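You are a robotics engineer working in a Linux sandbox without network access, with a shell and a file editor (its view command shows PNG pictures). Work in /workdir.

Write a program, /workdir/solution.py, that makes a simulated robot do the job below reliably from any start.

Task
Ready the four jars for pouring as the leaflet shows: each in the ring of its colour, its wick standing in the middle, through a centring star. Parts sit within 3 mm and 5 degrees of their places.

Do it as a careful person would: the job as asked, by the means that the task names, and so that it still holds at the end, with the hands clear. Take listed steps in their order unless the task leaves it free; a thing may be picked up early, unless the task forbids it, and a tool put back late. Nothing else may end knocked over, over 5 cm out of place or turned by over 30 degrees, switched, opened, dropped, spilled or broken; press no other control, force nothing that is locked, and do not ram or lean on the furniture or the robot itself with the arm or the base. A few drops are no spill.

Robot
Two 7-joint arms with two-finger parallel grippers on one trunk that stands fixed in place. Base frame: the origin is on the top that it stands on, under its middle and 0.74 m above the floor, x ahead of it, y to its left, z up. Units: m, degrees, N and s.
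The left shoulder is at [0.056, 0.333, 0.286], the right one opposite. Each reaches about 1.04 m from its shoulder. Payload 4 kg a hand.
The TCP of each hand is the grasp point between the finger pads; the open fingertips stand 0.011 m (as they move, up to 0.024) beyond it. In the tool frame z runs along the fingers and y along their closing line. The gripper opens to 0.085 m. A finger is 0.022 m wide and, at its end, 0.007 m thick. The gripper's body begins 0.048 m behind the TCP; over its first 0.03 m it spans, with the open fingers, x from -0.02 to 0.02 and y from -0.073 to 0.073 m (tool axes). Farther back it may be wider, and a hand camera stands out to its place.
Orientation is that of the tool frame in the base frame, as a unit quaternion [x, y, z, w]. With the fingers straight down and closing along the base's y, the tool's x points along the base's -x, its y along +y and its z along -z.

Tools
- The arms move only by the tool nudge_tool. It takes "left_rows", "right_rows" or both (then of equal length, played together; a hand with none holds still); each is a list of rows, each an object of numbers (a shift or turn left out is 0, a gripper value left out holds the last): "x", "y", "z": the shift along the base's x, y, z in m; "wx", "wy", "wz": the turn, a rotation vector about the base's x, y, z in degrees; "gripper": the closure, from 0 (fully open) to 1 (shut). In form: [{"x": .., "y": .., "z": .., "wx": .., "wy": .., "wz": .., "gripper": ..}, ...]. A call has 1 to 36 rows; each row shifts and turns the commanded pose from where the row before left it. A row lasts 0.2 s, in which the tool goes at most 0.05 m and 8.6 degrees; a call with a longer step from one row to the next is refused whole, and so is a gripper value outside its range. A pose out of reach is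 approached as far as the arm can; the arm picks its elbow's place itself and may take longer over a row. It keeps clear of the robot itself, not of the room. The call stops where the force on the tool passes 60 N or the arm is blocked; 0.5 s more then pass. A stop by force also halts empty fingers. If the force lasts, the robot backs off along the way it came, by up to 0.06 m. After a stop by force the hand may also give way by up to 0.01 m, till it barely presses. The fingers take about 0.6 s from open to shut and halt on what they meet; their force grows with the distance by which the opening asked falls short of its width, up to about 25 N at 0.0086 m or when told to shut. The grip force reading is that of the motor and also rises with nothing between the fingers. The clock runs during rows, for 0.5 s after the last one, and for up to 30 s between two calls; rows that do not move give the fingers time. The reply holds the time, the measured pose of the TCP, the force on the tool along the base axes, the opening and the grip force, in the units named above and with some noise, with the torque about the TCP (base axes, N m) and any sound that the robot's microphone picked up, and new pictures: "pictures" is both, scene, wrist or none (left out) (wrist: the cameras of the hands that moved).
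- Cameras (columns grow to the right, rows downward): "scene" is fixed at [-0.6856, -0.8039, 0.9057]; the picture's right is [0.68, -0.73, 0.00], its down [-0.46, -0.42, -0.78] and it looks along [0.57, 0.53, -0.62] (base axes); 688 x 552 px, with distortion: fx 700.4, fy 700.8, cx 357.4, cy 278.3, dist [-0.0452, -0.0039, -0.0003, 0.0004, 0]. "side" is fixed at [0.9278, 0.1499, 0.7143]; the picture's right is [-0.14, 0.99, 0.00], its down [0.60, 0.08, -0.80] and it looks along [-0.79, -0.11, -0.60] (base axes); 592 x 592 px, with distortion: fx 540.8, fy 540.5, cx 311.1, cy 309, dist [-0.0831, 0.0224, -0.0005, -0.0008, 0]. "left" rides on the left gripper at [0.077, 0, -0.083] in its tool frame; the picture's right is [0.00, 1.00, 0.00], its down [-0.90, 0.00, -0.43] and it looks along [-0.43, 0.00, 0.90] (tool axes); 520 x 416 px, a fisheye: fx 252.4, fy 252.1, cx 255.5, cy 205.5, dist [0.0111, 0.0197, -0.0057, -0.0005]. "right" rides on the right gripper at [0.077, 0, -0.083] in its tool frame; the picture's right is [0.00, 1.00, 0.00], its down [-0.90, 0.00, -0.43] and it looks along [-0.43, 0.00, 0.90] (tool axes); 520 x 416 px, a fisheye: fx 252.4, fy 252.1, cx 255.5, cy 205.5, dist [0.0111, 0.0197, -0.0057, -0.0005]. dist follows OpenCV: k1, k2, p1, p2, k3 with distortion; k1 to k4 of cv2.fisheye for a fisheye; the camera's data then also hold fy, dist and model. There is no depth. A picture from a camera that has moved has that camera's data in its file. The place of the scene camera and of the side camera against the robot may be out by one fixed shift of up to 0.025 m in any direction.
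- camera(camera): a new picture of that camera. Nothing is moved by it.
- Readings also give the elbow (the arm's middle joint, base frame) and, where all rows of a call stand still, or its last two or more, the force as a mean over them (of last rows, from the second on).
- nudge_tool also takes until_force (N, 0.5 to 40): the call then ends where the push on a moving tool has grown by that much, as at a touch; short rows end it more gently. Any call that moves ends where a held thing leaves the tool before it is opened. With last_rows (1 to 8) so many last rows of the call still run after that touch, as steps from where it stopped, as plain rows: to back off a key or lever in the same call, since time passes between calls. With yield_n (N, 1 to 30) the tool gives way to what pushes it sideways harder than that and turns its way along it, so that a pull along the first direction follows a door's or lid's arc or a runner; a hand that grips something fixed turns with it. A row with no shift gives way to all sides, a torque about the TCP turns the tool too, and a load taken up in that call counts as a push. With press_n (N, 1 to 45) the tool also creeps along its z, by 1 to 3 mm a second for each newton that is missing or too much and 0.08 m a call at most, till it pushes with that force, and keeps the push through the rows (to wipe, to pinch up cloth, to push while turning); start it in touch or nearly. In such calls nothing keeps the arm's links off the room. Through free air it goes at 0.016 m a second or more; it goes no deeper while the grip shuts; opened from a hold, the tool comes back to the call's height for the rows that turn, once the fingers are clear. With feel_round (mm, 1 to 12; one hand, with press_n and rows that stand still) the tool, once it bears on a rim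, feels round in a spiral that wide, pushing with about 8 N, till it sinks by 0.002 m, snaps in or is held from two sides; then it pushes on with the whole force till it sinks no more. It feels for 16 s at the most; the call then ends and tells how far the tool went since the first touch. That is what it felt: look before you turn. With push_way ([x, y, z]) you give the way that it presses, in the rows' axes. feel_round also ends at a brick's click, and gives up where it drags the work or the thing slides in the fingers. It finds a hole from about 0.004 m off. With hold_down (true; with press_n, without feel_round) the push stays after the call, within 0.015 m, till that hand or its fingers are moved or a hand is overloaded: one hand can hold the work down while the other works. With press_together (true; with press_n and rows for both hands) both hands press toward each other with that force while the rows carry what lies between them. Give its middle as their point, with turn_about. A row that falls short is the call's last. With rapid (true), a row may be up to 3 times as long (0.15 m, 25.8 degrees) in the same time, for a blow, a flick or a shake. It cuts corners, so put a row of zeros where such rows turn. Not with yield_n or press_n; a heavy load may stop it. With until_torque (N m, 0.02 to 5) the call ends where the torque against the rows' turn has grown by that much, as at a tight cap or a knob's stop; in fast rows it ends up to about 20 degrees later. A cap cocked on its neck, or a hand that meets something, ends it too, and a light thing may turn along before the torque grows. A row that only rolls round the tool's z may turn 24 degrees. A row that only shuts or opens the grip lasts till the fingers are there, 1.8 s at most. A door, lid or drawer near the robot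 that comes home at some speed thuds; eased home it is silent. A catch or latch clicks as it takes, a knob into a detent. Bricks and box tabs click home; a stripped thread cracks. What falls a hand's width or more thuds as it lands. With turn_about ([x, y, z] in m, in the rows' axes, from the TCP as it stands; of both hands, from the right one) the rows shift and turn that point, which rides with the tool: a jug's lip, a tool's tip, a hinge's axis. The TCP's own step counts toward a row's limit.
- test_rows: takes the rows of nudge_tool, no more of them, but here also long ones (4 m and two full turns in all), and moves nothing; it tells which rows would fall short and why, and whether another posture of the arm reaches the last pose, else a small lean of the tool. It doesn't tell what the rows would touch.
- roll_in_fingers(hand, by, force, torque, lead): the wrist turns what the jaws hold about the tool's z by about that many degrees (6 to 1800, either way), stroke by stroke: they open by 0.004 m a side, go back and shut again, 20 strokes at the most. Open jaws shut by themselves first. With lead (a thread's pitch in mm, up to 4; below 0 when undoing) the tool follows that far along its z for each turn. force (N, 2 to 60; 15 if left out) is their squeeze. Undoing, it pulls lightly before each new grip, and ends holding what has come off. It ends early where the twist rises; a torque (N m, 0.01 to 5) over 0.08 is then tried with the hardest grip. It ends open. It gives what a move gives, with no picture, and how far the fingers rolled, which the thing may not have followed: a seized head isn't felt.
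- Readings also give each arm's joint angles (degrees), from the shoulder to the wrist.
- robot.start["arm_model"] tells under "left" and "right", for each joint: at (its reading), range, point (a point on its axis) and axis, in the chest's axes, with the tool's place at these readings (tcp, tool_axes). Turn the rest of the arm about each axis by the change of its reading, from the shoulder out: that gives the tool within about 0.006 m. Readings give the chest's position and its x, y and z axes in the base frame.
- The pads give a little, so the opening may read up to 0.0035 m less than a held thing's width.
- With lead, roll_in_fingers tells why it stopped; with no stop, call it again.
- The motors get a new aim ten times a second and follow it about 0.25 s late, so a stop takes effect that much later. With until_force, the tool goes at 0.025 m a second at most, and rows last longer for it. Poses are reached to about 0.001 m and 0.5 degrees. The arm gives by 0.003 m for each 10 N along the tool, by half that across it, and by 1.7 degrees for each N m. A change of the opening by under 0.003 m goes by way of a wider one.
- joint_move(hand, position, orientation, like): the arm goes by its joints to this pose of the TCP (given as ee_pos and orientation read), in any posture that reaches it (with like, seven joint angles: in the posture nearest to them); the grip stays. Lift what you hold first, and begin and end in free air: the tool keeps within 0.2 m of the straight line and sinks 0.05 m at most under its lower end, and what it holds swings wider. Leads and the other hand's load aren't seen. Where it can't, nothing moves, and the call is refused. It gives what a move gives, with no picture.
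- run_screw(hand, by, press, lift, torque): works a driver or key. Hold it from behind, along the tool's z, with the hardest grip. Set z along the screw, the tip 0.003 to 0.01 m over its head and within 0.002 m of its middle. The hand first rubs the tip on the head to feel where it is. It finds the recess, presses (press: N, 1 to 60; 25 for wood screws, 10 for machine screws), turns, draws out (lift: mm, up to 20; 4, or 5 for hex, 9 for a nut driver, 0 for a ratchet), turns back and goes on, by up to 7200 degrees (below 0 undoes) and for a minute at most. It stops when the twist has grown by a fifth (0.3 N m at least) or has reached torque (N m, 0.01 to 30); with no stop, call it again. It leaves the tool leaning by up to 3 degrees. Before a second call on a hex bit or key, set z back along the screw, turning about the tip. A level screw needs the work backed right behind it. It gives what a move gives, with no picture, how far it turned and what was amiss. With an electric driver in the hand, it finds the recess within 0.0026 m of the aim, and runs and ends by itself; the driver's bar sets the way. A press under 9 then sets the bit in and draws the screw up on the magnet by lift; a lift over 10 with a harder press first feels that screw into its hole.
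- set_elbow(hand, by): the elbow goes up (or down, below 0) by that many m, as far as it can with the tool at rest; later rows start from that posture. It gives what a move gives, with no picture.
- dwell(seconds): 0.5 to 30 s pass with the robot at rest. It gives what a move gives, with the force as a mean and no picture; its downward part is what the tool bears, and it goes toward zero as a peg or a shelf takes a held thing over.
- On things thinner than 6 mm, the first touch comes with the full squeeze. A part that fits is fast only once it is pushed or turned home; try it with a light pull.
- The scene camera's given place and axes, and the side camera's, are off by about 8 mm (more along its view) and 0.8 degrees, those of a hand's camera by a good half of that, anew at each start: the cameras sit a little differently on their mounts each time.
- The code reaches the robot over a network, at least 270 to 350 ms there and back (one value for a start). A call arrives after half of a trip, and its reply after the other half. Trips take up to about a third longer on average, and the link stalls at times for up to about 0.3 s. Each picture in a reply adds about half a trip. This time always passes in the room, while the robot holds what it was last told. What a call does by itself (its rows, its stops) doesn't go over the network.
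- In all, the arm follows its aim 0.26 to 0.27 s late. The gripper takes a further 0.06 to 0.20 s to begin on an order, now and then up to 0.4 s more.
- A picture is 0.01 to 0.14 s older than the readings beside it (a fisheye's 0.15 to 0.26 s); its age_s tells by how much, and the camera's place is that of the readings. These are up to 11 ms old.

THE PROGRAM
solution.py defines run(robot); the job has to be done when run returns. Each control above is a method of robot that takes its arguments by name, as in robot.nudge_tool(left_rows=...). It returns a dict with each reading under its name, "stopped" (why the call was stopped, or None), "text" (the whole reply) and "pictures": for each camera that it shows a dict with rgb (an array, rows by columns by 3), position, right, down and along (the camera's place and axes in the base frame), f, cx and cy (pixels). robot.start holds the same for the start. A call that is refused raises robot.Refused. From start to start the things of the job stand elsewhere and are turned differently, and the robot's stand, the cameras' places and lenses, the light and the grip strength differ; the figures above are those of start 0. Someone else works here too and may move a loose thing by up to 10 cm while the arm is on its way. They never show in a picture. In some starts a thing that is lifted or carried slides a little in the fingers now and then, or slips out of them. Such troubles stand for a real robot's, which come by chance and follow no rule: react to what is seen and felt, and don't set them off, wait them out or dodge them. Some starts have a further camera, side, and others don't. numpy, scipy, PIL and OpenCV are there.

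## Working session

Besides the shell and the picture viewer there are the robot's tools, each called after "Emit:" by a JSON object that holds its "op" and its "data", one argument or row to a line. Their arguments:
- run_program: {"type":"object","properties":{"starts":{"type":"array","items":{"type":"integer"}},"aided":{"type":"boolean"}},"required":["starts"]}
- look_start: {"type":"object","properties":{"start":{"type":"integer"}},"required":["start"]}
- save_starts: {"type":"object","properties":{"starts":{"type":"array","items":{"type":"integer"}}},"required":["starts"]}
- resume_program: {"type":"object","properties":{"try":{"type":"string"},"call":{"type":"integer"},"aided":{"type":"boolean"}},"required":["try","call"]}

Start 0 reads:
clock: 0.0
left_ee_pos: [0.4567, 0.3586, 0.2592]
left_orientation: [0.0, 1.0, 0.0, 0.0]
left_contact_force: [0.5, -0.9, 0.9]
left_ft_torque: [-0.03, 0.02, 0.04]
left_grip_width: 0.0853
left_gripper_force: 0.1
left_joint angles: [-52.9, 37.8, -81.4, 96.6, 38.1, 79.5, 145.6]
left_elbow: [0.2053, 0.5376, 0.6222]
right_ee_pos: [0.3741, -0.0386, 0.3025]
right_orientation: [0.0, 1.0, 0.0, 0.0]
right_contact_force: [0.2, 0.5, 0.4]
right_ft_torque: [-0.02, 0.06, -0.02]
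right_grip_width: 0.0852
right_gripper_force: 0.1
right_joint angles: [37.3, 17.4, -7.3, 86.7, 2.2, 76.1, 135.2]
right_elbow: [0.1654, -0.2596, 0.6894]
chest position: [0.0002, 0.0001, 0.2859]
chest axes: [[1.0, 0.0, 0.0], [0.0, 1.0, 0.0], [0.0, 0.0, 1.0]]
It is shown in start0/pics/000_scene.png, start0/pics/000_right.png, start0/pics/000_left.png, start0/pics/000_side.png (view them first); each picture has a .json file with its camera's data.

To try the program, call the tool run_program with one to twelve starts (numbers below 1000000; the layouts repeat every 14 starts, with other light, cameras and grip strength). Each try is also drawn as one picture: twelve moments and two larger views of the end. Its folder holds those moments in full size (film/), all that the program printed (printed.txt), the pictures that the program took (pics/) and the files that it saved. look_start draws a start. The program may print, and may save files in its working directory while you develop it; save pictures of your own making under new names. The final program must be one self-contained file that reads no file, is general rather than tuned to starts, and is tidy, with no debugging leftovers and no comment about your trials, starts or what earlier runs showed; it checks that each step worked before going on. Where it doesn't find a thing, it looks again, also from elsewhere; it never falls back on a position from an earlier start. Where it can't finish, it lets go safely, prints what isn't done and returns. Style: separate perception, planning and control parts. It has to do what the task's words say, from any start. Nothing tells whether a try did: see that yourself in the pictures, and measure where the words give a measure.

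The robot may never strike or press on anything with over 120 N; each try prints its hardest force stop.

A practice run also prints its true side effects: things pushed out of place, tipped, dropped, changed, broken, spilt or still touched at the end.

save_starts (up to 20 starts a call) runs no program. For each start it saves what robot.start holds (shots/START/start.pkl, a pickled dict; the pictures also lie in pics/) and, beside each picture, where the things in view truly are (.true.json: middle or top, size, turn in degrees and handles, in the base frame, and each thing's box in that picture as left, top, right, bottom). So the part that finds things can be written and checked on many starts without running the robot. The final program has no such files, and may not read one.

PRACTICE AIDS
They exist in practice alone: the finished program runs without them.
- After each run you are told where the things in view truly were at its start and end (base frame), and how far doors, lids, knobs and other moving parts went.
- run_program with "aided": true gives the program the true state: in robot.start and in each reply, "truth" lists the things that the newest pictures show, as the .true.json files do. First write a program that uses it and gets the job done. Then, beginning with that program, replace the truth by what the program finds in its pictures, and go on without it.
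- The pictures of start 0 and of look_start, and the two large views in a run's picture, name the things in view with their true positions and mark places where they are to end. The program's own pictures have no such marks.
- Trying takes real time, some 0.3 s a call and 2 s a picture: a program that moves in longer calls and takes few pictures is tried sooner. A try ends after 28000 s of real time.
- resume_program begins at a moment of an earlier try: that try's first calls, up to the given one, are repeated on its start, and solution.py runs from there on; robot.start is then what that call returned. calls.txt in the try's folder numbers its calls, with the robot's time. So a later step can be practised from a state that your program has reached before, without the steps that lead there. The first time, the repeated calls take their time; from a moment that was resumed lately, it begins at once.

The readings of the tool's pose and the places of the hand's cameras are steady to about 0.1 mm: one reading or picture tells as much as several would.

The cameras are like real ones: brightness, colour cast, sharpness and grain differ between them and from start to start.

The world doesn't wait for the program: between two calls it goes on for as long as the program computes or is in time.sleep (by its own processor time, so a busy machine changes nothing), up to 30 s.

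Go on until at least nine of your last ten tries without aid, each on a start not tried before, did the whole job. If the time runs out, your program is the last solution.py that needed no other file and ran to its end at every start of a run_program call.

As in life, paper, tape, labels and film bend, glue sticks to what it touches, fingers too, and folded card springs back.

```bash
cd /workdir; ls -laR . | head -50; cat start0/pics/*.json; nproc; free -g; python3 -c "import cv2, scipy, numpy; print(cv2.__version__, scipy.__version__, numpy.__version__)"
```

```text
.:
total 16
drwxr-xr-x  4 agent agent 4096 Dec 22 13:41 .
drwxr-xr-x 22 root  root  4096 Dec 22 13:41 ..
drwxr-xr-x  2 agent agent 4096 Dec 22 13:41 pics
drwxr-xr-x  3 agent agent 4096 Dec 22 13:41 start0

./pics:
total 8
drwxr-xr-x 2 agent agent 4096 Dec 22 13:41 .
drwxr-xr-x 4 agent agent 4096 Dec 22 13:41 ..

./start0:
total 12
drwxr-xr-x 3 agent agent 4096 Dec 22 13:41 .
drwxr-xr-x 4 agent agent 4096 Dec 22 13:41 ..
drwxr-xr-x 2 agent agent 4096 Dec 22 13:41 pics

./start0/pics:
total 1536
drwxr-xr-x 2 agent agent   4096 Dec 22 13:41 .
drwxr-xr-x 3 agent agent   4096 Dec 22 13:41 ..
-rw-r--r-- 1 agent agent    274 Jan  1  1970 000_left.json
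-rw-r--r-- 1 agent agent 275910 Jan  1  1970 000_left.png
-rw-r--r-- 1 agent agent    274 Jan  1  1970 000_right.json
-rw-r--r-- 1 agent agent 291981 Jan  1  1970 000_right.png
-rw-r--r-- 1 agent agent    279 Jan  1  1970 000_scene.json
-rw-r--r-- 1 agent agent 507552 Jan  1  1970 000_scene.png
-rw-r--r-- 1 agent agent    278 Jan  1  1970 000_side.json
-rw-r--r-- 1 agent agent 465882 Jan  1  1970 000_side.png
{"position": [0.3803, 0.3585, 0.3425], "right": [-0.0005, 1.0, -0.0008], "down": [0.9025, 0.0008, 0.4305], "along": [0.4305, -0.0005, -0.9025], "f": 252.4, "cx": 255.5, "cy": 205.5, "fy": 252.1, "dist": [0.0111, 0.0197, -0.0057, -0.0005], "model": "fisheye", "age_s": 0.172}{"position": [0.2963, -0.038, 0.3855], "right": [-0.0001, 1.0, -0.0003], "down": [0.9025, 0.0003, 0.4305], "along": [0.4305, -0.0003, -0.9025], "f": 252.4, "cx": 255.5, "cy": 205.5, "fy": 252.1, "dist": [0.0111, 0.0197, -0.0057, -0.0005], "model": "fisheye", "age_s": 0.172}{"position": [-0.6856, -0.8039, 0.9057], "right": [0.6785, -0.7346, 0.0], "down": [-0.4591, -0.424, -0.7807], "along": [0.5735, 0.5297, -0.6249], "f": 700.4, "cx": 357.4, "cy": 278.3, "fy": 700.8, "dist": [-0.0452, -0.0039, -0.0003, 0.0004, 0], "model": "radial", "age_s": 0.095}{"position": [0.9278, 0.1499, 0.7143], "right": [-0.1372, 0.9905, 0.0], "down": [0.5987, 0.0829, -0.7966], "along": [-0.7891, -0.1093, -0.6045], "f": 540.8, "cx": 311.1, "cy": 309.0, "fy": 540.5, "dist": [-0.0831, 0.0224, -0.0005, -0.0008, 0], "model": "radial", "age_s": 0.104}2
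               total        used        free      shared  buff/cache   available
Mem:               3           0           3           0           0           3
Swap:              0           0           0
4.12.0 1.16.1 2.3.5
```

View /workdir/start0/pics/000_scene.png

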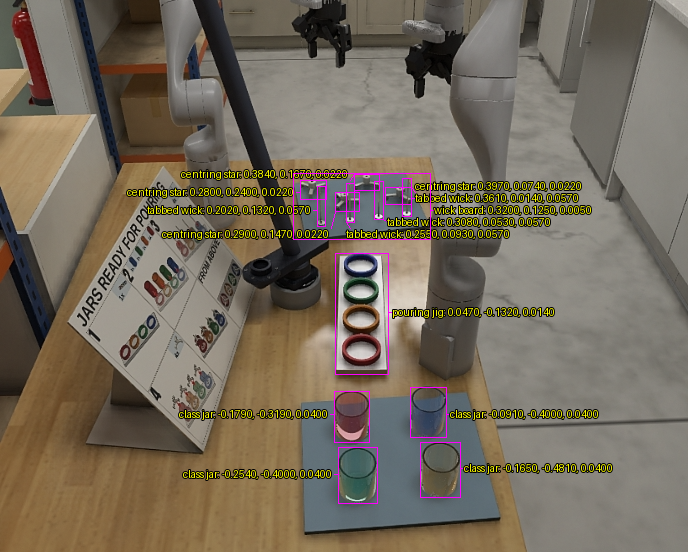

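View /workdir/start0/pics/000_right.png

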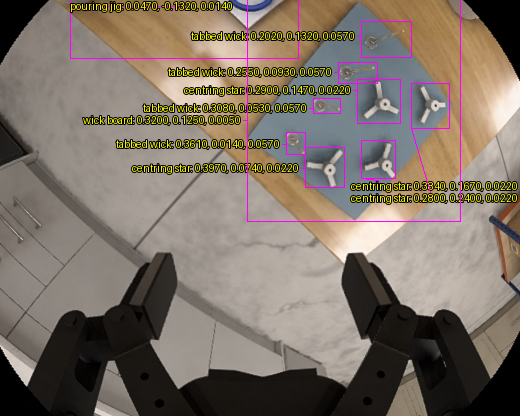

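View /workdir/start0/pics/000_left.png

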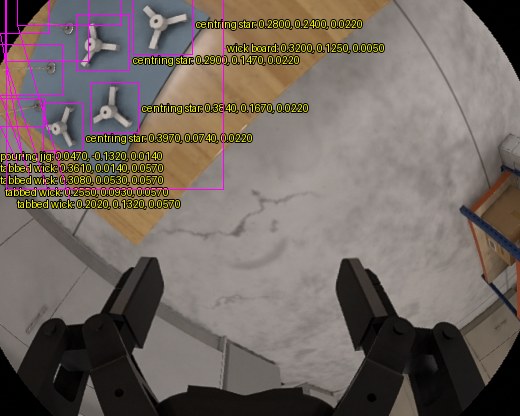

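View /workdir/start0/pics/000_side.png

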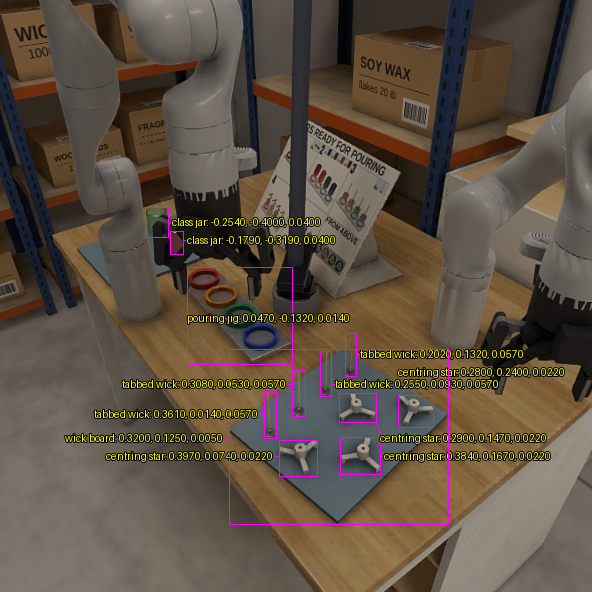

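Emit:
{"op": "save_starts", "data": {
  "starts": [0,1,2,3,4,5,6,7,8,9,10,11,12,13]
}}

```text
shots/0: start.pkl, pics/000_scene.true.json, pics/000_right.true.json, pics/000_left.true.json, pics/000_side.true.json
shots/1: start.pkl, pics/000_scene.true.json, pics/000_right.true.json, pics/000_left.true.json, pics/000_side.true.json
shots/2: start.pkl, pics/000_scene.true.json, pics/000_right.true.json, pics/000_left.true.json, pics/000_side.true.json
shots/3: start.pkl, pics/000_scene.true.json, pics/000_right.true.json, pics/000_left.true.json, pics/000_side.true.json
shots/4: start.pkl, pics/000_scene.true.json, pics/000_right.true.json, pics/000_left.true.json, pics/000_side.true.json
shots/5: start.pkl, pics/000_scene.true.json, pics/000_right.true.json, pics/000_left.true.json, pics/000_side.true.json
shots/6: start.pkl, pics/000_scene.true.json, pics/000_right.true.json, pics/000_left.true.json, pics/000_side.true.json
shots/7: start.pkl, pics/000_scene.true.json, pics/000_right.true.json, pics/000_left.true.json, pics/000_side.true.json
shots/8: start.pkl, pics/000_scene.true.json, pics/000_right.true.json, pics/000_left.true.json, pics/000_side.true.json
shots/9: start.pkl, pics/000_scene.true.json, pics/000_right.true.json, pics/000_left.true.json, pics/000_side.true.json
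shots/10: start.pkl, pics/000_scene.true.json, pics/000_right.true.json, pics/000_left.true.json, pics/000_side.true.json
shots/11: start.pkl, pics/000_scene.true.json, pics/000_right.true.json, pics/000_left.true.json, pics/000_side.true.json
shots/12: start.pkl, pics/000_scene.true.json, pics/000_right.true.json, pics/000_left.true.json, pics/000_side.true.json
shots/13: start.pkl, pics/000_scene.true.json, pics/000_right.true.json, pics/000_left.true.json, pics/000_side.true.json
```

```bash
cd /workdir; ls -la shots/0 shots/0/pics; cat shots/0/pics/000_scene.true.json; echo; python3 -c "
import pickle
d=pickle.load(open('shots/0/start.pkl','rb'))
for k,v in d.items():
    if k=='pictures':
        for c,p in v.items(): print(c,{a:(b if a!='rgb' else b.shape) for a,b in p.items()})
    else: print(k,v)
"
```

```text
shots/0:
total 3428
drwxr-xr-x  3 agent agent    4096 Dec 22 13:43 .
drwxr-xr-x 16 agent agent    4096 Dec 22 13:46 ..
drwxr-xr-x  2 agent agent    4096 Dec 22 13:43 pics
-rw-r--r--  1 agent agent 3494150 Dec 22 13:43 start.pkl

shots/0/pics:
total 1536
drwxr-xr-x 2 agent agent   4096 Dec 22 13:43 .
drwxr-xr-x 3 agent agent   4096 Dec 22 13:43 ..
-rw-r--r-- 1 agent agent    274 Jan  1  1970 000_left.json
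-rw-r--r-- 1 agent agent 268716 Jan  1  1970 000_left.png
-rw-r--r-- 1 agent agent   2275 Jan  1  1970 000_left.true.json
-rw-r--r-- 1 agent agent    274 Jan  1  1970 000_right.json
-rw-r--r-- 1 agent agent 281043 Jan  1  1970 000_right.png
-rw-r--r-- 1 agent agent   2291 Jan  1  1970 000_right.true.json
-rw-r--r-- 1 agent agent    279 Jan  1  1970 000_scene.json
-rw-r--r-- 1 agent agent 505870 Jan  1  1970 000_scene.png
-rw-r--r-- 1 agent agent   2417 Jan  1  1970 000_scene.true.json
-rw-r--r-- 1 agent agent    278 Jan  1  1970 000_side.json
-rw-r--r-- 1 agent agent 470214 Jan  1  1970 000_side.png
-rw-r--r-- 1 agent agent   2359 Jan  1  1970 000_side.true.json
{"time_s": 0.0, "things": [{"name": "pouring jig", "centre": [0.047, -0.132, 0.014], "size": [0.33, 0.09, 0.027], "yaw": 43.0, "tilt": 0, "foot_top_z": [0.0, 0.027], "box": [335, 253, 388, 374]}, {"name": "class jar", "centre": [-0.179, -0.319, 0.04], "size": [0.054, 0.054, 0.062], "yaw": 47.0, "tilt": 0, "foot_top_z": [0.009, 0.071], "box": [334, 391, 369, 442]}, {"name": "tabbed wick", "centre": [0.361, 0.014, 0.057], "size": [0.02, 0.02, 0.095], "yaw": 54.0, "tilt": 0, "foot_top_z": [0.009, 0.104], "box": [402, 178, 411, 216]}, {"name": "centring star", "centre": [0.397, 0.074, 0.022], "size": [0.062, 0.054, 0.026], "yaw": 54.0, "tilt": 0, "foot_top_z": [0.009, 0.035], "box": [385, 187, 411, 204]}, {"name": "class jar", "centre": [-0.165, -0.481, 0.04], "size": [0.054, 0.054, 0.062], "yaw": 47.0, "tilt": 0, "foot_top_z": [0.009, 0.071], "box": [420, 442, 460, 497]}, {"name": "tabbed wick", "centre": [0.308, 0.053, 0.057], "size": [0.02, 0.02, 0.095], "yaw": 54.0, "tilt": 0, "foot_top_z": [0.009, 0.104], "box": [374, 181, 383, 219]}, {"name": "centring star", "centre": [0.384, 0.167, 0.022], "size": [0.062, 0.054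, 0.026], "yaw": 79.0, "tilt": 0, "foot_top_z": [0.009, 0.035], "box": [354, 174, 379, 190]}, {"name": "class jar", "centre": [-0.254, -0.4, 0.04], "size": [0.054, 0.054, 0.062], "yaw": 47.0, "tilt": 0, "foot_top_z": [0.009, 0.071], "box": [338, 447, 377, 503]}, {"name": "tabbed wick", "centre": [0.255, 0.093, 0.057], "size": [0.02, 0.02, 0.095], "yaw": 54.0, "tilt": 0, "foot_top_z": [0.009, 0.104], "box": [346, 183, 354, 222]}, {"name": "centring star", "centre": [0.29, 0.147, 0.022], "size": [0.062, 0.054, 0.026], "yaw": 104.0, "tilt": 0, "foot_top_z": [0.009, 0.035], "box": [335, 192, 359, 211]}, {"name": "class jar", "centre": [-0.091, -0.4, 0.04], "size": [0.054, 0.054, 0.062], "yaw": 47.0, "tilt": 0, "foot_top_z": [0.009, 0.071], "box": [410, 387, 446, 437]}, {"name": "tabbed wick", "centre": [0.202, 0.132, 0.057], "size": [0.02, 0.02, 0.095], "yaw": 54.0, "tilt": 0, "foot_top_z": [0.009, 0.104], "box": [317, 186, 325, 226]}, {"name": "centring star", "centre": [0.28, 0.24, 0.022], "size": [0.062, 0.054, 0.026], "yaw": 129.0, "tilt": 0, "foot_top_z": [0.009, 0.035], "box": [300, 180, 326, 199]}, {"name": "wick board", "centre": [0.32, 0.125, 0.005], "size": [0.24, 0.28, 0.009], "yaw": 54.0, "tilt": 0, "foot_top_z": [0.0, 0.009], "box": [293, 173, 430, 239]}]}
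stopped None
text clock: 0.0
left_ee_pos: [0.4567, 0.3586, 0.2592]
left_orientation: [0.0, 1.0, 0.0, 0.0]
left_contact_force: [0.5, -0.9, 0.9]
left_ft_torque: [-0.03, 0.02, 0.04]
left_grip_width: 0.0853
left_gripper_force: 0.1
left_joint angles: [-52.9, 37.8, -81.4, 96.6, 38.1, 79.5, 145.6]
left_elbow: [0.2053, 0.5376, 0.6222]
right_ee_pos: [0.3741, -0.0386, 0.3025]
right_orientation: [0.0, 1.0, 0.0, 0.0]
right_contact_force: [0.2, 0.5, 0.4]
right_ft_torque: [-0.02, 0.06, -0.02]
right_grip_width: 0.0852
right_gripper_force: 0.1
right_joint angles: [37.3, 17.4, -7.3, 86.7, 2.2, 76.1, 135.2]
right_elbow: [0.1654, -0.2596, 0.6894]
chest position: [0.0002, 0.0001, 0.2859]
chest axes: [[1.0, 0.0, 0.0], [0.0, 1.0, 0.0], [0.0, 0.0, 1.0]]
clock 0.0
left_ee_pos [0.4567, 0.3586, 0.2592]
left_orientation [0.0, 1.0, 0.0, 0.0]
left_contact_force [0.5, -0.9, 0.9]
left_ft_torque [-0.03, 0.02, 0.04]
left_grip_width 0.0853
left_gripper_force 0.1
left_joint angles [-52.9, 37.8, -81.4, 96.6, 38.1, 79.5, 145.6]
left_elbow [0.2053, 0.5376, 0.6222]
right_ee_pos [0.3741, -0.0386, 0.3025]
right_orientation [0.0, 1.0, 0.0, 0.0]
right_contact_force [0.2, 0.5, 0.4]
right_ft_torque [-0.02, 0.06, -0.02]
right_grip_width 0.0852
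right_gripper_force 0.1
right_joint angles [37.3, 17.4, -7.3, 86.7, 2.2, 76.1, 135.2]
right_elbow [0.1654, -0.2596, 0.6894]
chest position [0.0002, 0.0001, 0.2859]
chest axes [[1.0, 0.0, 0.0], [0.0, 1.0, 0.0], [0.0, 0.0, 1.0]]
scene {'position': array([-0.6856, -0.8039,  0.9057]), 'right': array([ 0.6785, -0.7346,  0.    ]), 'down': array([-0.4591, -0.424 , -0.7807]), 'along': array([ 0.5735,  0.5297, -0.6249]), 'f': 700.4, 'cx': 357.4, 'cy': 278.3, 'fy': 700.8, 'dist': array([-0.0452, -0.0039, -0.0003,  0.0004,  0.    ]), 'model': 'radial', 'age_s': 0.095, 'rgb': (552, 688, 3)}
right {'position': array([ 0.2963, -0.038 ,  0.3855]), 'right': array([-1.e-04,  1.e+00, -3.e-04]), 'down': array([9.025e-01, 3.000e-04, 4.305e-01]), 'along': array([ 4.305e-01, -3.000e-04, -9.025e-01]), 'f': 252.4, 'cx': 255.5, 'cy': 205.5, 'fy': 252.1, 'dist': array([ 0.0111,  0.0197, -0.0057, -0.0005]), 'model': 'fisheye', 'age_s': 0.172, 'rgb': (416, 520, 3)}
left {'position': array([0.3803, 0.3585, 0.3425]), 'right': array([-5.e-04,  1.e+00, -8.e-04]), 'down': array([9.025e-01, 8.000e-04, 4.305e-01]), 'along': array([ 4.305e-01, -5.000e-04, -9.025e-01]), 'f': 252.4, 'cx': 255.5, 'cy': 205.5, 'fy': 252.1, 'dist': array([ 0.0111,  0.0197, -0.0057, -0.0005]), 'model': 'fisheye', 'age_s': 0.172, 'rgb': (416, 520, 3)}
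side {'position': array([0.9278, 0.1499, 0.7143]), 'right': array([-0.1372,  0.9905,  0.    ]), 'down': array([ 0.5987,  0.0829, -0.7966]), 'along': array([-0.7891, -0.1093, -0.6045]), 'f': 540.8, 'cx': 311.1, 'cy': 309.0, 'fy': 540.5, 'dist': array([-0.0831,  0.0224, -0.0005, -0.0008,  0.    ]), 'model': 'radial', 'age_s': 0.104, 'rgb': (592, 592, 3)}
arm_model {'left': {'at': [-52.87, 37.82, -81.37, 96.62, 38.06, 79.46, 145.59], 'range': [[-175.0, 175.0], [-126.0, 126.0], [-175.0, 175.0], [2.0, 145.0], [-175.0, 175.0], [-117.0, 117.0], [-175.0, 175.0]], 'point': [[0.06, 0.33, -0.1283], [0.0557, 0.3332, 0.0], [0.1285, 0.4399, 0.1662], [0.2041, 0.5382, 0.3363], [0.371, 0.4179, 0.3021], [0.4568, 0.359, 0.2828], [0.4568, 0.3588, 0.1153]], 'axis': [[0.0, 0.0, -1.0], [-0.7973, 0.6036, 0.0], [0.3701, 0.4889, 0.79], [0.3518, 0.7133, -0.6062], [0.8114, -0.5553, -0.1825], [0.5648, 0.8253, -0.0001], [0.0003, -0.0003, -1.0]], 'slides': [False, False, False, False, False, False, False], 'tcp': [0.4568, 0.3588, -0.0267], 'tool_axes': [[-1.0, -0.0004, -0.0003], [-0.0004, 1.0, -0.0003], [0.0003, -0.0003, -1.0]]}, 'right': {'at': [37.35, 17.36, -7.28, 86.68, 2.23, 76.09, 135.17], 'range': [[-175.0, 175.0], [-126.0, 126.0], [-175.0, 175.0], [2.0, 145.0], [-175.0, 175.0], [-117.0, 117.0], [-175.0, 175.0]], 'point': [[0.06, -0.33, -0.1283], [0.0633, -0.3343, 0.0], [0.117, -0.3013, 0.2008], [0.1625, -0.2586, 0.4019], [0.3015, -0.1114, 0.352], [0.3743, -0.0388, 0.3266], [0.3742, -0.0387, 0.1591]], 'axis': [[0.0, 0.0, 1.0], [-0.6066, 0.795, 0.0], [-0.2372, -0.181, -0.9544], [-0.6979, 0.7152, 0.0378], [-0.6884, -0.6844, 0.2403], [-0.7051, 0.7092, 0.0], [-0.0001, 0.0, 1.0]], 'slides': [False, False, False, False, False, False, False], 'tcp': [0.3742, -0.0386, 0.0171], 'tool_axes': [[-1.0, 0.0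, -0.0001], [0.0, 1.0, 0.0001], [0.0001, 0.0, -1.0]]}}
```

```bash
cd /workdir; mkdir -p tmp; cat > tmp/m.py <<'E'
import cv2, numpy as np, json, pickle
for name,ids in (('a',range(0,4)),('b',range(4,8)),('c',range(8,12)),('d',[12,13,12,13])):
    ims=[cv2.imread(f'shots/{i}/pics/000_scene.png') for i in ids]
    ims=[cv2.resize(i,(688,552)) for i in ims]
    cv2.imwrite(f'tmp/sc_{name}.png',np.vstack([np.hstack(ims[:2]),np.hstack(ims[2:])]))
for i in range(14):
    d=pickle.load(open(f'shots/{i}/start.pkl','rb'))
    print('---',i,d['left_ee_pos'],d['right_ee_pos'],d['chest position'],d['arm_model']['left']['point'][0],d['arm_model']['right']['point'][0],[(c,p['rgb'].shape[:2],p['position'].tolist()) for c,p in d['pictures'].items() if c in('scene','side')])
    T={}
    for c in d['pictures']:
        for t in json.load(open(f'shots/{i}/pics/000_{c}.true.json'))['things']:
            T[(t['name'],tuple(t['centre']))]=t
    names=sorted(set(k[0] for k in T))
    for n in names:
        L=[t for k,t in T.items() if k[0]==n]
        print('  ',n,L[0]['size'],L[0]['foot_top_z'],[(t['centre'][0],t['centre'][1],t['yaw']) for t in L])
E
python3 tmp/m.py
```

```text
--- 0 [0.4567, 0.3586, 0.2592] [0.3741, -0.0386, 0.3025] [0.0002, 0.0001, 0.2859] [0.06, 0.33, -0.1283] [0.06, -0.33, -0.1283] [('scene', (552, 688), [-0.6856, -0.8039, 0.9057]), ('side', (592, 592), [0.9278, 0.1499, 0.7143])]
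   centring star [0.062, 0.054, 0.026] [0.009, 0.035] [(0.397, 0.074, 54.0), (0.384, 0.167, 79.0), (0.29, 0.147, 104.0), (0.28, 0.24, 129.0)]
   class jar [0.054, 0.054, 0.062] [0.009, 0.071] [(-0.179, -0.319, 47.0), (-0.165, -0.481, 47.0), (-0.254, -0.4, 47.0), (-0.091, -0.4, 47.0)]
   pouring jig [0.33, 0.09, 0.027] [0.0, 0.027] [(0.047, -0.132, 43.0)]
   tabbed wick [0.02, 0.02, 0.095] [0.009, 0.104] [(0.361, 0.014, 54.0), (0.308, 0.053, 54.0), (0.255, 0.093, 54.0), (0.202, 0.132, 54.0)]
   wick board [0.24, 0.28, 0.009] [0.0, 0.009] [(0.32, 0.125, 54.0)]
--- 1 [0.3868, 0.2489, 0.2978] [0.4425, -0.1253, 0.2783] [0.0001, 0.0, 0.2857] [0.06, 0.33, -0.1283] [0.06, -0.33, -0.1283] [('scene', (552, 688), [0.1597, -1.5813, 1.0318]), ('side', (592, 592), [-0.6165, -0.4763, 0.6704])]
   centring star [0.062, 0.054, 0.026] [0.009, 0.035] [(0.351, 0.035, 46.0), (0.351, 0.128, 71.0), (0.255, 0.122, 96.0), (0.257, 0.215, 121.0)]
   class jar [0.054, 0.054, 0.062] [0.009, 0.071] [(-0.204, -0.341, 46.0), (-0.194, -0.504, 46.0), (-0.281, -0.42, 46.0), (-0.118, -0.425, 46.0)]
   pouring jig [0.33, 0.09, 0.027] [0.0, 0.027] [(0.059, -0.141, 43.0)]
   tabbed wick [0.02, 0.02, 0.095] [0.009, 0.104] [(0.307, -0.02, 46.0), (0.26, 0.026, 46.0), (0.212, 0.072, 46.0), (0.165, 0.118, 46.0)]
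   wick board [0.24, 0.28, 0.009] [0.0, 0.009] [(0.281, 0.096, 46.0)]
--- 2 [0.3646, 0.2807, 0.3371] [0.4529, -0.0792, 0.3218] [0.0001, 0.0001, 0.2859] [0.06, 0.33, -0.1283] [0.06, -0.33, -0.1283] [('scene', (552, 688), [-0.5208, 0.1809, 0.8686]), ('side', (592, 592), [-0.0875, -1.9458, 1.4577])]
   centring star [0.062, 0.054, 0.026] [0.009, 0.035] [(0.376, 0.055, 37.0), (0.39, 0.148, 62.0), (0.293, 0.155, 87.0), (0.31, 0.247, 112.0)]
   class jar [0.054, 0.054, 0.062] [0.009, 0.071] [(-0.191, -0.33, 31.0), (-0.223, -0.49, 31.0), (-0.285, -0.388, 31.0), (-0.129, -0.433, 31.0)]
   pouring jig [0.33, 0.09, 0.027] [0.0, 0.027] [(0.04, -0.131, 41.0)]
   tabbed wick [0.02, 0.02, 0.095] [0.009, 0.104] [(0.324, 0.007, 37.0), (0.284, 0.06, 37.0), (0.244, 0.113, 37.0), (0.204, 0.165, 37.0)]
   wick board [0.24, 0.28, 0.009] [0.0, 0.009] [(0.316, 0.126, 37.0)]
--- 3 [0.4953, 0.2238, 0.2501] [0.5077, -0.2938, 0.2952] [-0.0001, 0.0, 0.2858] [0.06, 0.33, -0.1283] [0.06, -0.33, -0.1283] [('scene', (552, 688), [-0.2082, -0.765, 0.8308]), ('side', (592, 592), [1.044, 0.1271, 1.0709])]
   centring star [0.062, 0.054, 0.026] [0.009, 0.035] [(0.287, -0.003, 43.0), (0.292, 0.091, 68.0), (0.195, 0.089, 93.0), (0.202, 0.182, 118.0)]
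   class jar [0.054, 0.054, 0.062] [0.009, 0.071] [(-0.2, -0.351, 41.0), (-0.205, -0.514, 41.0), (-0.284, -0.423, 41.0), (-0.122, -0.441, 41.0)]
   pouring jig [0.33, 0.09, 0.027] [0.0, 0.027] [(0.009, -0.2, 45.0)]
   tabbed wick [0.02, 0.02, 0.095] [0.009, 0.104] [(0.24, -0.055, 43.0), (0.195, -0.007, 43.0), (0.15, 0.041, 43.0), (0.105, 0.09, 43.0)]
   wick board [0.24, 0.28, 0.009] [0.0, 0.009] [(0.221, 0.061, 43.0)]
--- 4 [0.4202, 0.1867, 0.3249] [0.438, -0.14, 0.2466] [0.0001, -0.0001, 0.2859] [0.06, 0.33, -0.1283] [0.06, -0.33, -0.1283] [('scene', (552, 688), [0.3898, 0.5928, 0.6162]), ('side', (592, 592), [0.7973, 0.1463, 0.6711])]
   centring star [0.062, 0.054, 0.026] [0.009, 0.035] [(0.31, 0.008, 49.0), (0.305, 0.102, 74.0), (0.209, 0.089, 99.0), (0.206, 0.183, 124.0)]
   class jar [0.054, 0.054, 0.062] [0.009, 0.071] [(-0.223, -0.337, 49.0), (-0.206, -0.499, 49.0), (-0.296, -0.419, 49.0), (-0.133, -0.416, 49.0)]
   pouring jig [0.33, 0.09, 0.027] [0.0, 0.027] [(-0.003, -0.185, 47.0)]
   tabbed wick [0.02, 0.02, 0.095] [0.009, 0.104] [(0.269, -0.049, 49.0), (0.219, -0.006, 49.0), (0.169, 0.037, 49.0), (0.119, 0.081, 49.0)]
   wick board [0.24, 0.28, 0.009] [0.0, 0.009] [(0.237, 0.065, 49.0)]
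--- 5 [0.4206, 0.5107, 0.3225] [0.3759, -0.0072, 0.3497] [0.0, -0.0, 0.2859] [0.06, 0.33, -0.1283] [0.06, -0.33, -0.1283] [('scene', (552, 688), [1.2674, -0.0951, 0.7794]), ('side', (592, 592), [1.9609, -0.2069, 1.0838])]
   centring star [0.062, 0.054, 0.026] [0.009, 0.035] [(0.309, 0.281, 139.0), (0.215, 0.276, 164.0), (0.227, 0.18, -171.0), (0.134, 0.177, -146.0)]
   class jar [0.054, 0.054, 0.062] [0.009, 0.071] [(0.69, -0.256, 125.0), (0.851, -0.277, 125.0), (0.753, -0.346, 125.0), (0.788, -0.187, 125.0)]
   pouring jig [0.33, 0.09, 0.027] [0.0, 0.027] [(0.496, -0.004, 130.0)]
   tabbed wick [0.02, 0.02, 0.095] [0.009, 0.104] [(0.366, 0.239, 139.0), (0.322, 0.19, 139.0), (0.279, 0.14, 139.0), (0.235, 0.09, 139.0)]
   wick board [0.24, 0.28, 0.009] [0.0, 0.009] [(0.252, 0.208, 139.0)]
   wicking leaflet [0.42, 0.193, 0.265] [0.0, 0.265] [(0.269, -0.225, 136.0)]
--- 6 [0.4464, 0.3102, 0.2505] [0.4414, -0.129, 0.3194] [-0.0, -0.0, 0.2856] [0.06, 0.33, -0.1283] [0.06, -0.33, -0.1283] [('scene', (552, 688), [-0.1656, -0.5914, 0.9422]), ('side', (592, 592), [-0.6151, -0.2809, 1.2232])]
   centring star [0.062, 0.054, 0.026] [0.009, 0.035] [(0.362, 0.011, 37.0), (0.377, 0.103, 62.0), (0.281, 0.112, 87.0), (0.298, 0.204, 112.0)]
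   class jar [0.054, 0.054, 0.062] [0.009, 0.071] [(-0.175, -0.324, 44.0), (-0.17, -0.487, 44.0), (-0.254, -0.401, 44.0), (-0.091, -0.41, 44.0)]
   pouring jig [0.33, 0.09, 0.027] [0.0, 0.027] [(0.058, -0.133, 56.0)]
   tabbed wick [0.02, 0.02, 0.095] [0.009, 0.104] [(0.31, -0.036, 37.0), (0.271, 0.017, 37.0), (0.231, 0.07, 37.0), (0.192, 0.123, 37.0)]
   wick board [0.24, 0.28, 0.009] [0.0, 0.009] [(0.303, 0.082, 37.0)]
--- 7 [0.4269, 0.6197, 0.2814] [0.3727, 0.0514, 0.3066] [0.0002, 0.0002, 0.2856] [0.06, 0.33, -0.1283] [0.06, -0.33, -0.1283] [('scene', (552, 688), [1.1645, -0.0495, 0.9089]), ('side', (592, 592), [1.6536, -0.1506, 1.4684])]
   centring star [0.062, 0.054, 0.026] [0.009, 0.035] [(0.301, 0.277, 132.0), (0.207, 0.283, 157.0), (0.207, 0.186, -178.0), (0.114, 0.195, -153.0)]
   class jar [0.054, 0.054, 0.062] [0.009, 0.071] [(0.646, -0.247, 137.0), (0.808, -0.234, 137.0), (0.726, -0.322, 137.0), (0.728, -0.159, 137.0)]
   pouring jig [0.33, 0.09, 0.027] [0.0, 0.027] [(0.5, 0.015, 133.0)]
   tabbed wick [0.02, 0.02, 0.095] [0.009, 0.104] [(0.352, 0.229, 132.0), (0.303, 0.185, 132.0), (0.254, 0.141, 132.0), (0.205, 0.097, 132.0)]
   wick board [0.24, 0.28, 0.009] [0.0, 0.009] [(0.235, 0.211, 132.0)]
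   wicking leaflet [0.42, 0.193, 0.265] [0.0, 0.265] [(0.273, -0.226, 140.0)]
--- 8 [0.508, 0.5188, 0.302] [0.3759, 0.0107, 0.3447] [0.0002, 0.0001, 0.2858] [0.06, 0.33, -0.1283] [0.06, -0.33, -0.1283] [('scene', (552, 688), [1.0724, -0.1977, 0.9161]), ('side', (592, 592), [0.2893, 0.7963, 0.6913])]
   centring star [0.062, 0.054, 0.026] [0.009, 0.035] [(0.32, 0.287, 130.0), (0.227, 0.296, 155.0), (0.225, 0.199, -180.0), (0.132, 0.211, -155.0)]
   class jar [0.054, 0.054, 0.062] [0.009, 0.071] [(0.678, -0.243, 134.0), (0.84, -0.238, 134.0), (0.755, -0.322, 134.0), (0.764, -0.159, 134.0)]
   pouring jig [0.33, 0.09, 0.027] [0.0, 0.027] [(0.5, -0.01, 117.0)]
   tabbed wick [0.02, 0.02, 0.095] [0.009, 0.104] [(0.371, 0.238, 130.0), (0.32, 0.195, 130.0), (0.27, 0.153, 130.0), (0.219, 0.11, 130.0)]
   wick board [0.24, 0.28, 0.009] [0.0, 0.009] [(0.253, 0.223, 130.0)]
   wicking leaflet [0.42, 0.193, 0.265] [0.0, 0.265] [(0.247, -0.183, 129.0)]
--- 9 [0.4446, 0.607, 0.2602] [0.3728, 0.0525, 0.3357] [-0.0001, -0.0, 0.2857] [0.06, 0.33, -0.1283] [0.06, -0.33, -0.1283] [('scene', (552, 688), [1.378, 0.1961, 0.69]), ('side', (592, 592), [1.8841, -0.2524, 1.2405])]
   centring star [0.062, 0.054, 0.026] [0.009, 0.035] [(0.317, 0.291, 134.0), (0.223, 0.295, 159.0), (0.227, 0.198, -176.0), (0.133, 0.204, -151.0)]
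   class jar [0.054, 0.054, 0.062] [0.009, 0.071] [(0.676, -0.274, 141.0), (0.837, -0.25, 141.0), (0.761, -0.343, 141.0), (0.752, -0.181, 141.0)]
   pouring jig [0.33, 0.09, 0.027] [0.0, 0.027] [(0.481, -0.03, 134.0)]
   tabbed wick [0.02, 0.02, 0.095] [0.009, 0.104] [(0.37, 0.246, 134.0), (0.322, 0.2, 134.0), (0.275, 0.154, 134.0), (0.227, 0.109, 134.0)]
   wick board [0.24, 0.28, 0.009] [0.0, 0.009] [(0.254, 0.224, 134.0)]
   wicking leaflet [0.42, 0.193, 0.265] [0.0, 0.265] [(0.252, -0.194, 143.0)]
--- 10 [0.4274, 0.4589, 0.255] [0.3753, 0.0239, 0.2532] [0.0001, 0.0001, 0.2857] [0.06, 0.33, -0.1283] [0.06, -0.33, -0.1283] [('scene', (552, 688), [1.1693, -0.03, 0.8947]), ('side', (592, 592), [1.6582, -0.0788, 1.4613])]
   centring star [0.062, 0.054, 0.026] [0.009, 0.035] [(0.32, 0.296, 134.0), (0.226, 0.299, 159.0), (0.23, 0.202, -176.0), (0.137, 0.208, -151.0)]
   class jar [0.054, 0.054, 0.062] [0.009, 0.071] [(0.64, -0.337, 134.0), (0.803, -0.334, 134.0), (0.716, -0.417, 134.0), (0.727, -0.254, 134.0)]
   pouring jig [0.33, 0.09, 0.027] [0.0, 0.027] [(0.527, 0.033, 151.0)]
   tabbed wick [0.02, 0.02, 0.095] [0.009, 0.104] [(0.373, 0.25, 134.0), (0.326, 0.204, 134.0), (0.278, 0.158, 134.0), (0.231, 0.112, 134.0)]
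   wick board [0.24, 0.28, 0.009] [0.0, 0.009] [(0.257, 0.228, 134.0)]
   wicking leaflet [0.42, 0.193, 0.265] [0.0, 0.265] [(0.273, -0.214, 134.0)]
--- 11 [0.4679, 0.2767, 0.3443] [0.3739, -0.0427, 0.2819] [0.0001, 0.0001, 0.2859] [0.06, 0.33, -0.1283] [0.06, -0.33, -0.1283] [('scene', (552, 688), [0.0866, -0.9176, 0.7273]), ('side', (592, 592), [0.5087, 0.5717, 0.7261])]
   centring star [0.062, 0.054, 0.026] [0.009, 0.035] [(0.358, 0.045, 48.0), (0.354, 0.139, 73.0), (0.258, 0.128, 98.0), (0.257, 0.222, 123.0)]
   class jar [0.054, 0.054, 0.062] [0.009, 0.071] [(-0.201, -0.301, 41.0), (-0.205, -0.464, 41.0), (-0.284, -0.373, 41.0), (-0.122, -0.391, 41.0)]
   pouring jig [0.33, 0.09, 0.027] [0.0, 0.027] [(0.053, -0.126, 39.0)]
   tabbed wick [0.02, 0.02, 0.095] [0.009, 0.104] [(0.315, -0.011, 48.0), (0.267, 0.033, 48.0), (0.218, 0.077, 48.0), (0.169, 0.122, 48.0)]
   wick board [0.24, 0.28, 0.009] [0.0, 0.009] [(0.286, 0.103, 48.0)]
--- 12 [0.4489, 0.5277, 0.3253] [0.3761, 0.0098, 0.2987] [0.0001, 0.0001, 0.2859] [0.06, 0.33, -0.1283] [0.06, -0.33, -0.1283] [('scene', (552, 688), [1.1145, -0.0614, 0.9477]), ('side', (592, 592), [1.9837, -0.2221, 1.0678])]
   centring star [0.062, 0.054, 0.026] [0.009, 0.035] [(0.305, 0.294, 131.0), (0.212, 0.302, 156.0), (0.211, 0.205, -179.0), (0.118, 0.215, -154.0)]
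   class jar [0.054, 0.054, 0.062] [0.009, 0.071] [(0.69, -0.255, 126.0), (0.851, -0.274, 126.0), (0.754, -0.344, 126.0), (0.787, -0.185, 126.0)]
   pouring jig [0.33, 0.09, 0.027] [0.0, 0.027] [(0.527, 0.028, 149.0)]
   tabbed wick [0.02, 0.02, 0.095] [0.009, 0.104] [(0.357, 0.246, 131.0), (0.307, 0.203, 131.0), (0.258, 0.159, 131.0), (0.208, 0.115, 131.0)]
   wick board [0.24, 0.28, 0.009] [0.0, 0.009] [(0.239, 0.23, 131.0)]
   wicking leaflet [0.42, 0.193, 0.265] [0.0, 0.265] [(0.259, -0.184, 137.0)]
--- 13 [0.497, 0.3824, 0.3064] [0.445, -0.1164, 0.2456] [0.0001, 0.0, 0.286] [0.06, 0.33, -0.1283] [0.06, -0.33, -0.1283] [('scene', (552, 688), [-0.4439, 0.0738, 0.9622]), ('side', (592, 592), [1.3318, 0.0802, 0.8436])]
   centring star [0.062, 0.054, 0.026] [0.009, 0.035] [(0.365, 0.049, 48.0), (0.361, 0.143, 73.0), (0.265, 0.131, 98.0), (0.263, 0.225, 123.0)]
   class jar [0.054, 0.054, 0.062] [0.009, 0.071] [(-0.207, -0.311, 49.0), (-0.188, -0.472, 49.0), (-0.279, -0.394, 49.0), (-0.116, -0.389, 49.0)]
   pouring jig [0.33, 0.09, 0.027] [0.0, 0.027] [(0.055, -0.136, 43.0)]
   tabbed wick [0.02, 0.02, 0.095] [0.009, 0.104] [(0.323, -0.008, 48.0), (0.274, 0.036, 48.0), (0.225, 0.08, 48.0), (0.176, 0.124, 48.0)]
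   wick board [0.24, 0.28, 0.009] [0.0, 0.009] [(0.293, 0.107, 48.0)]
```

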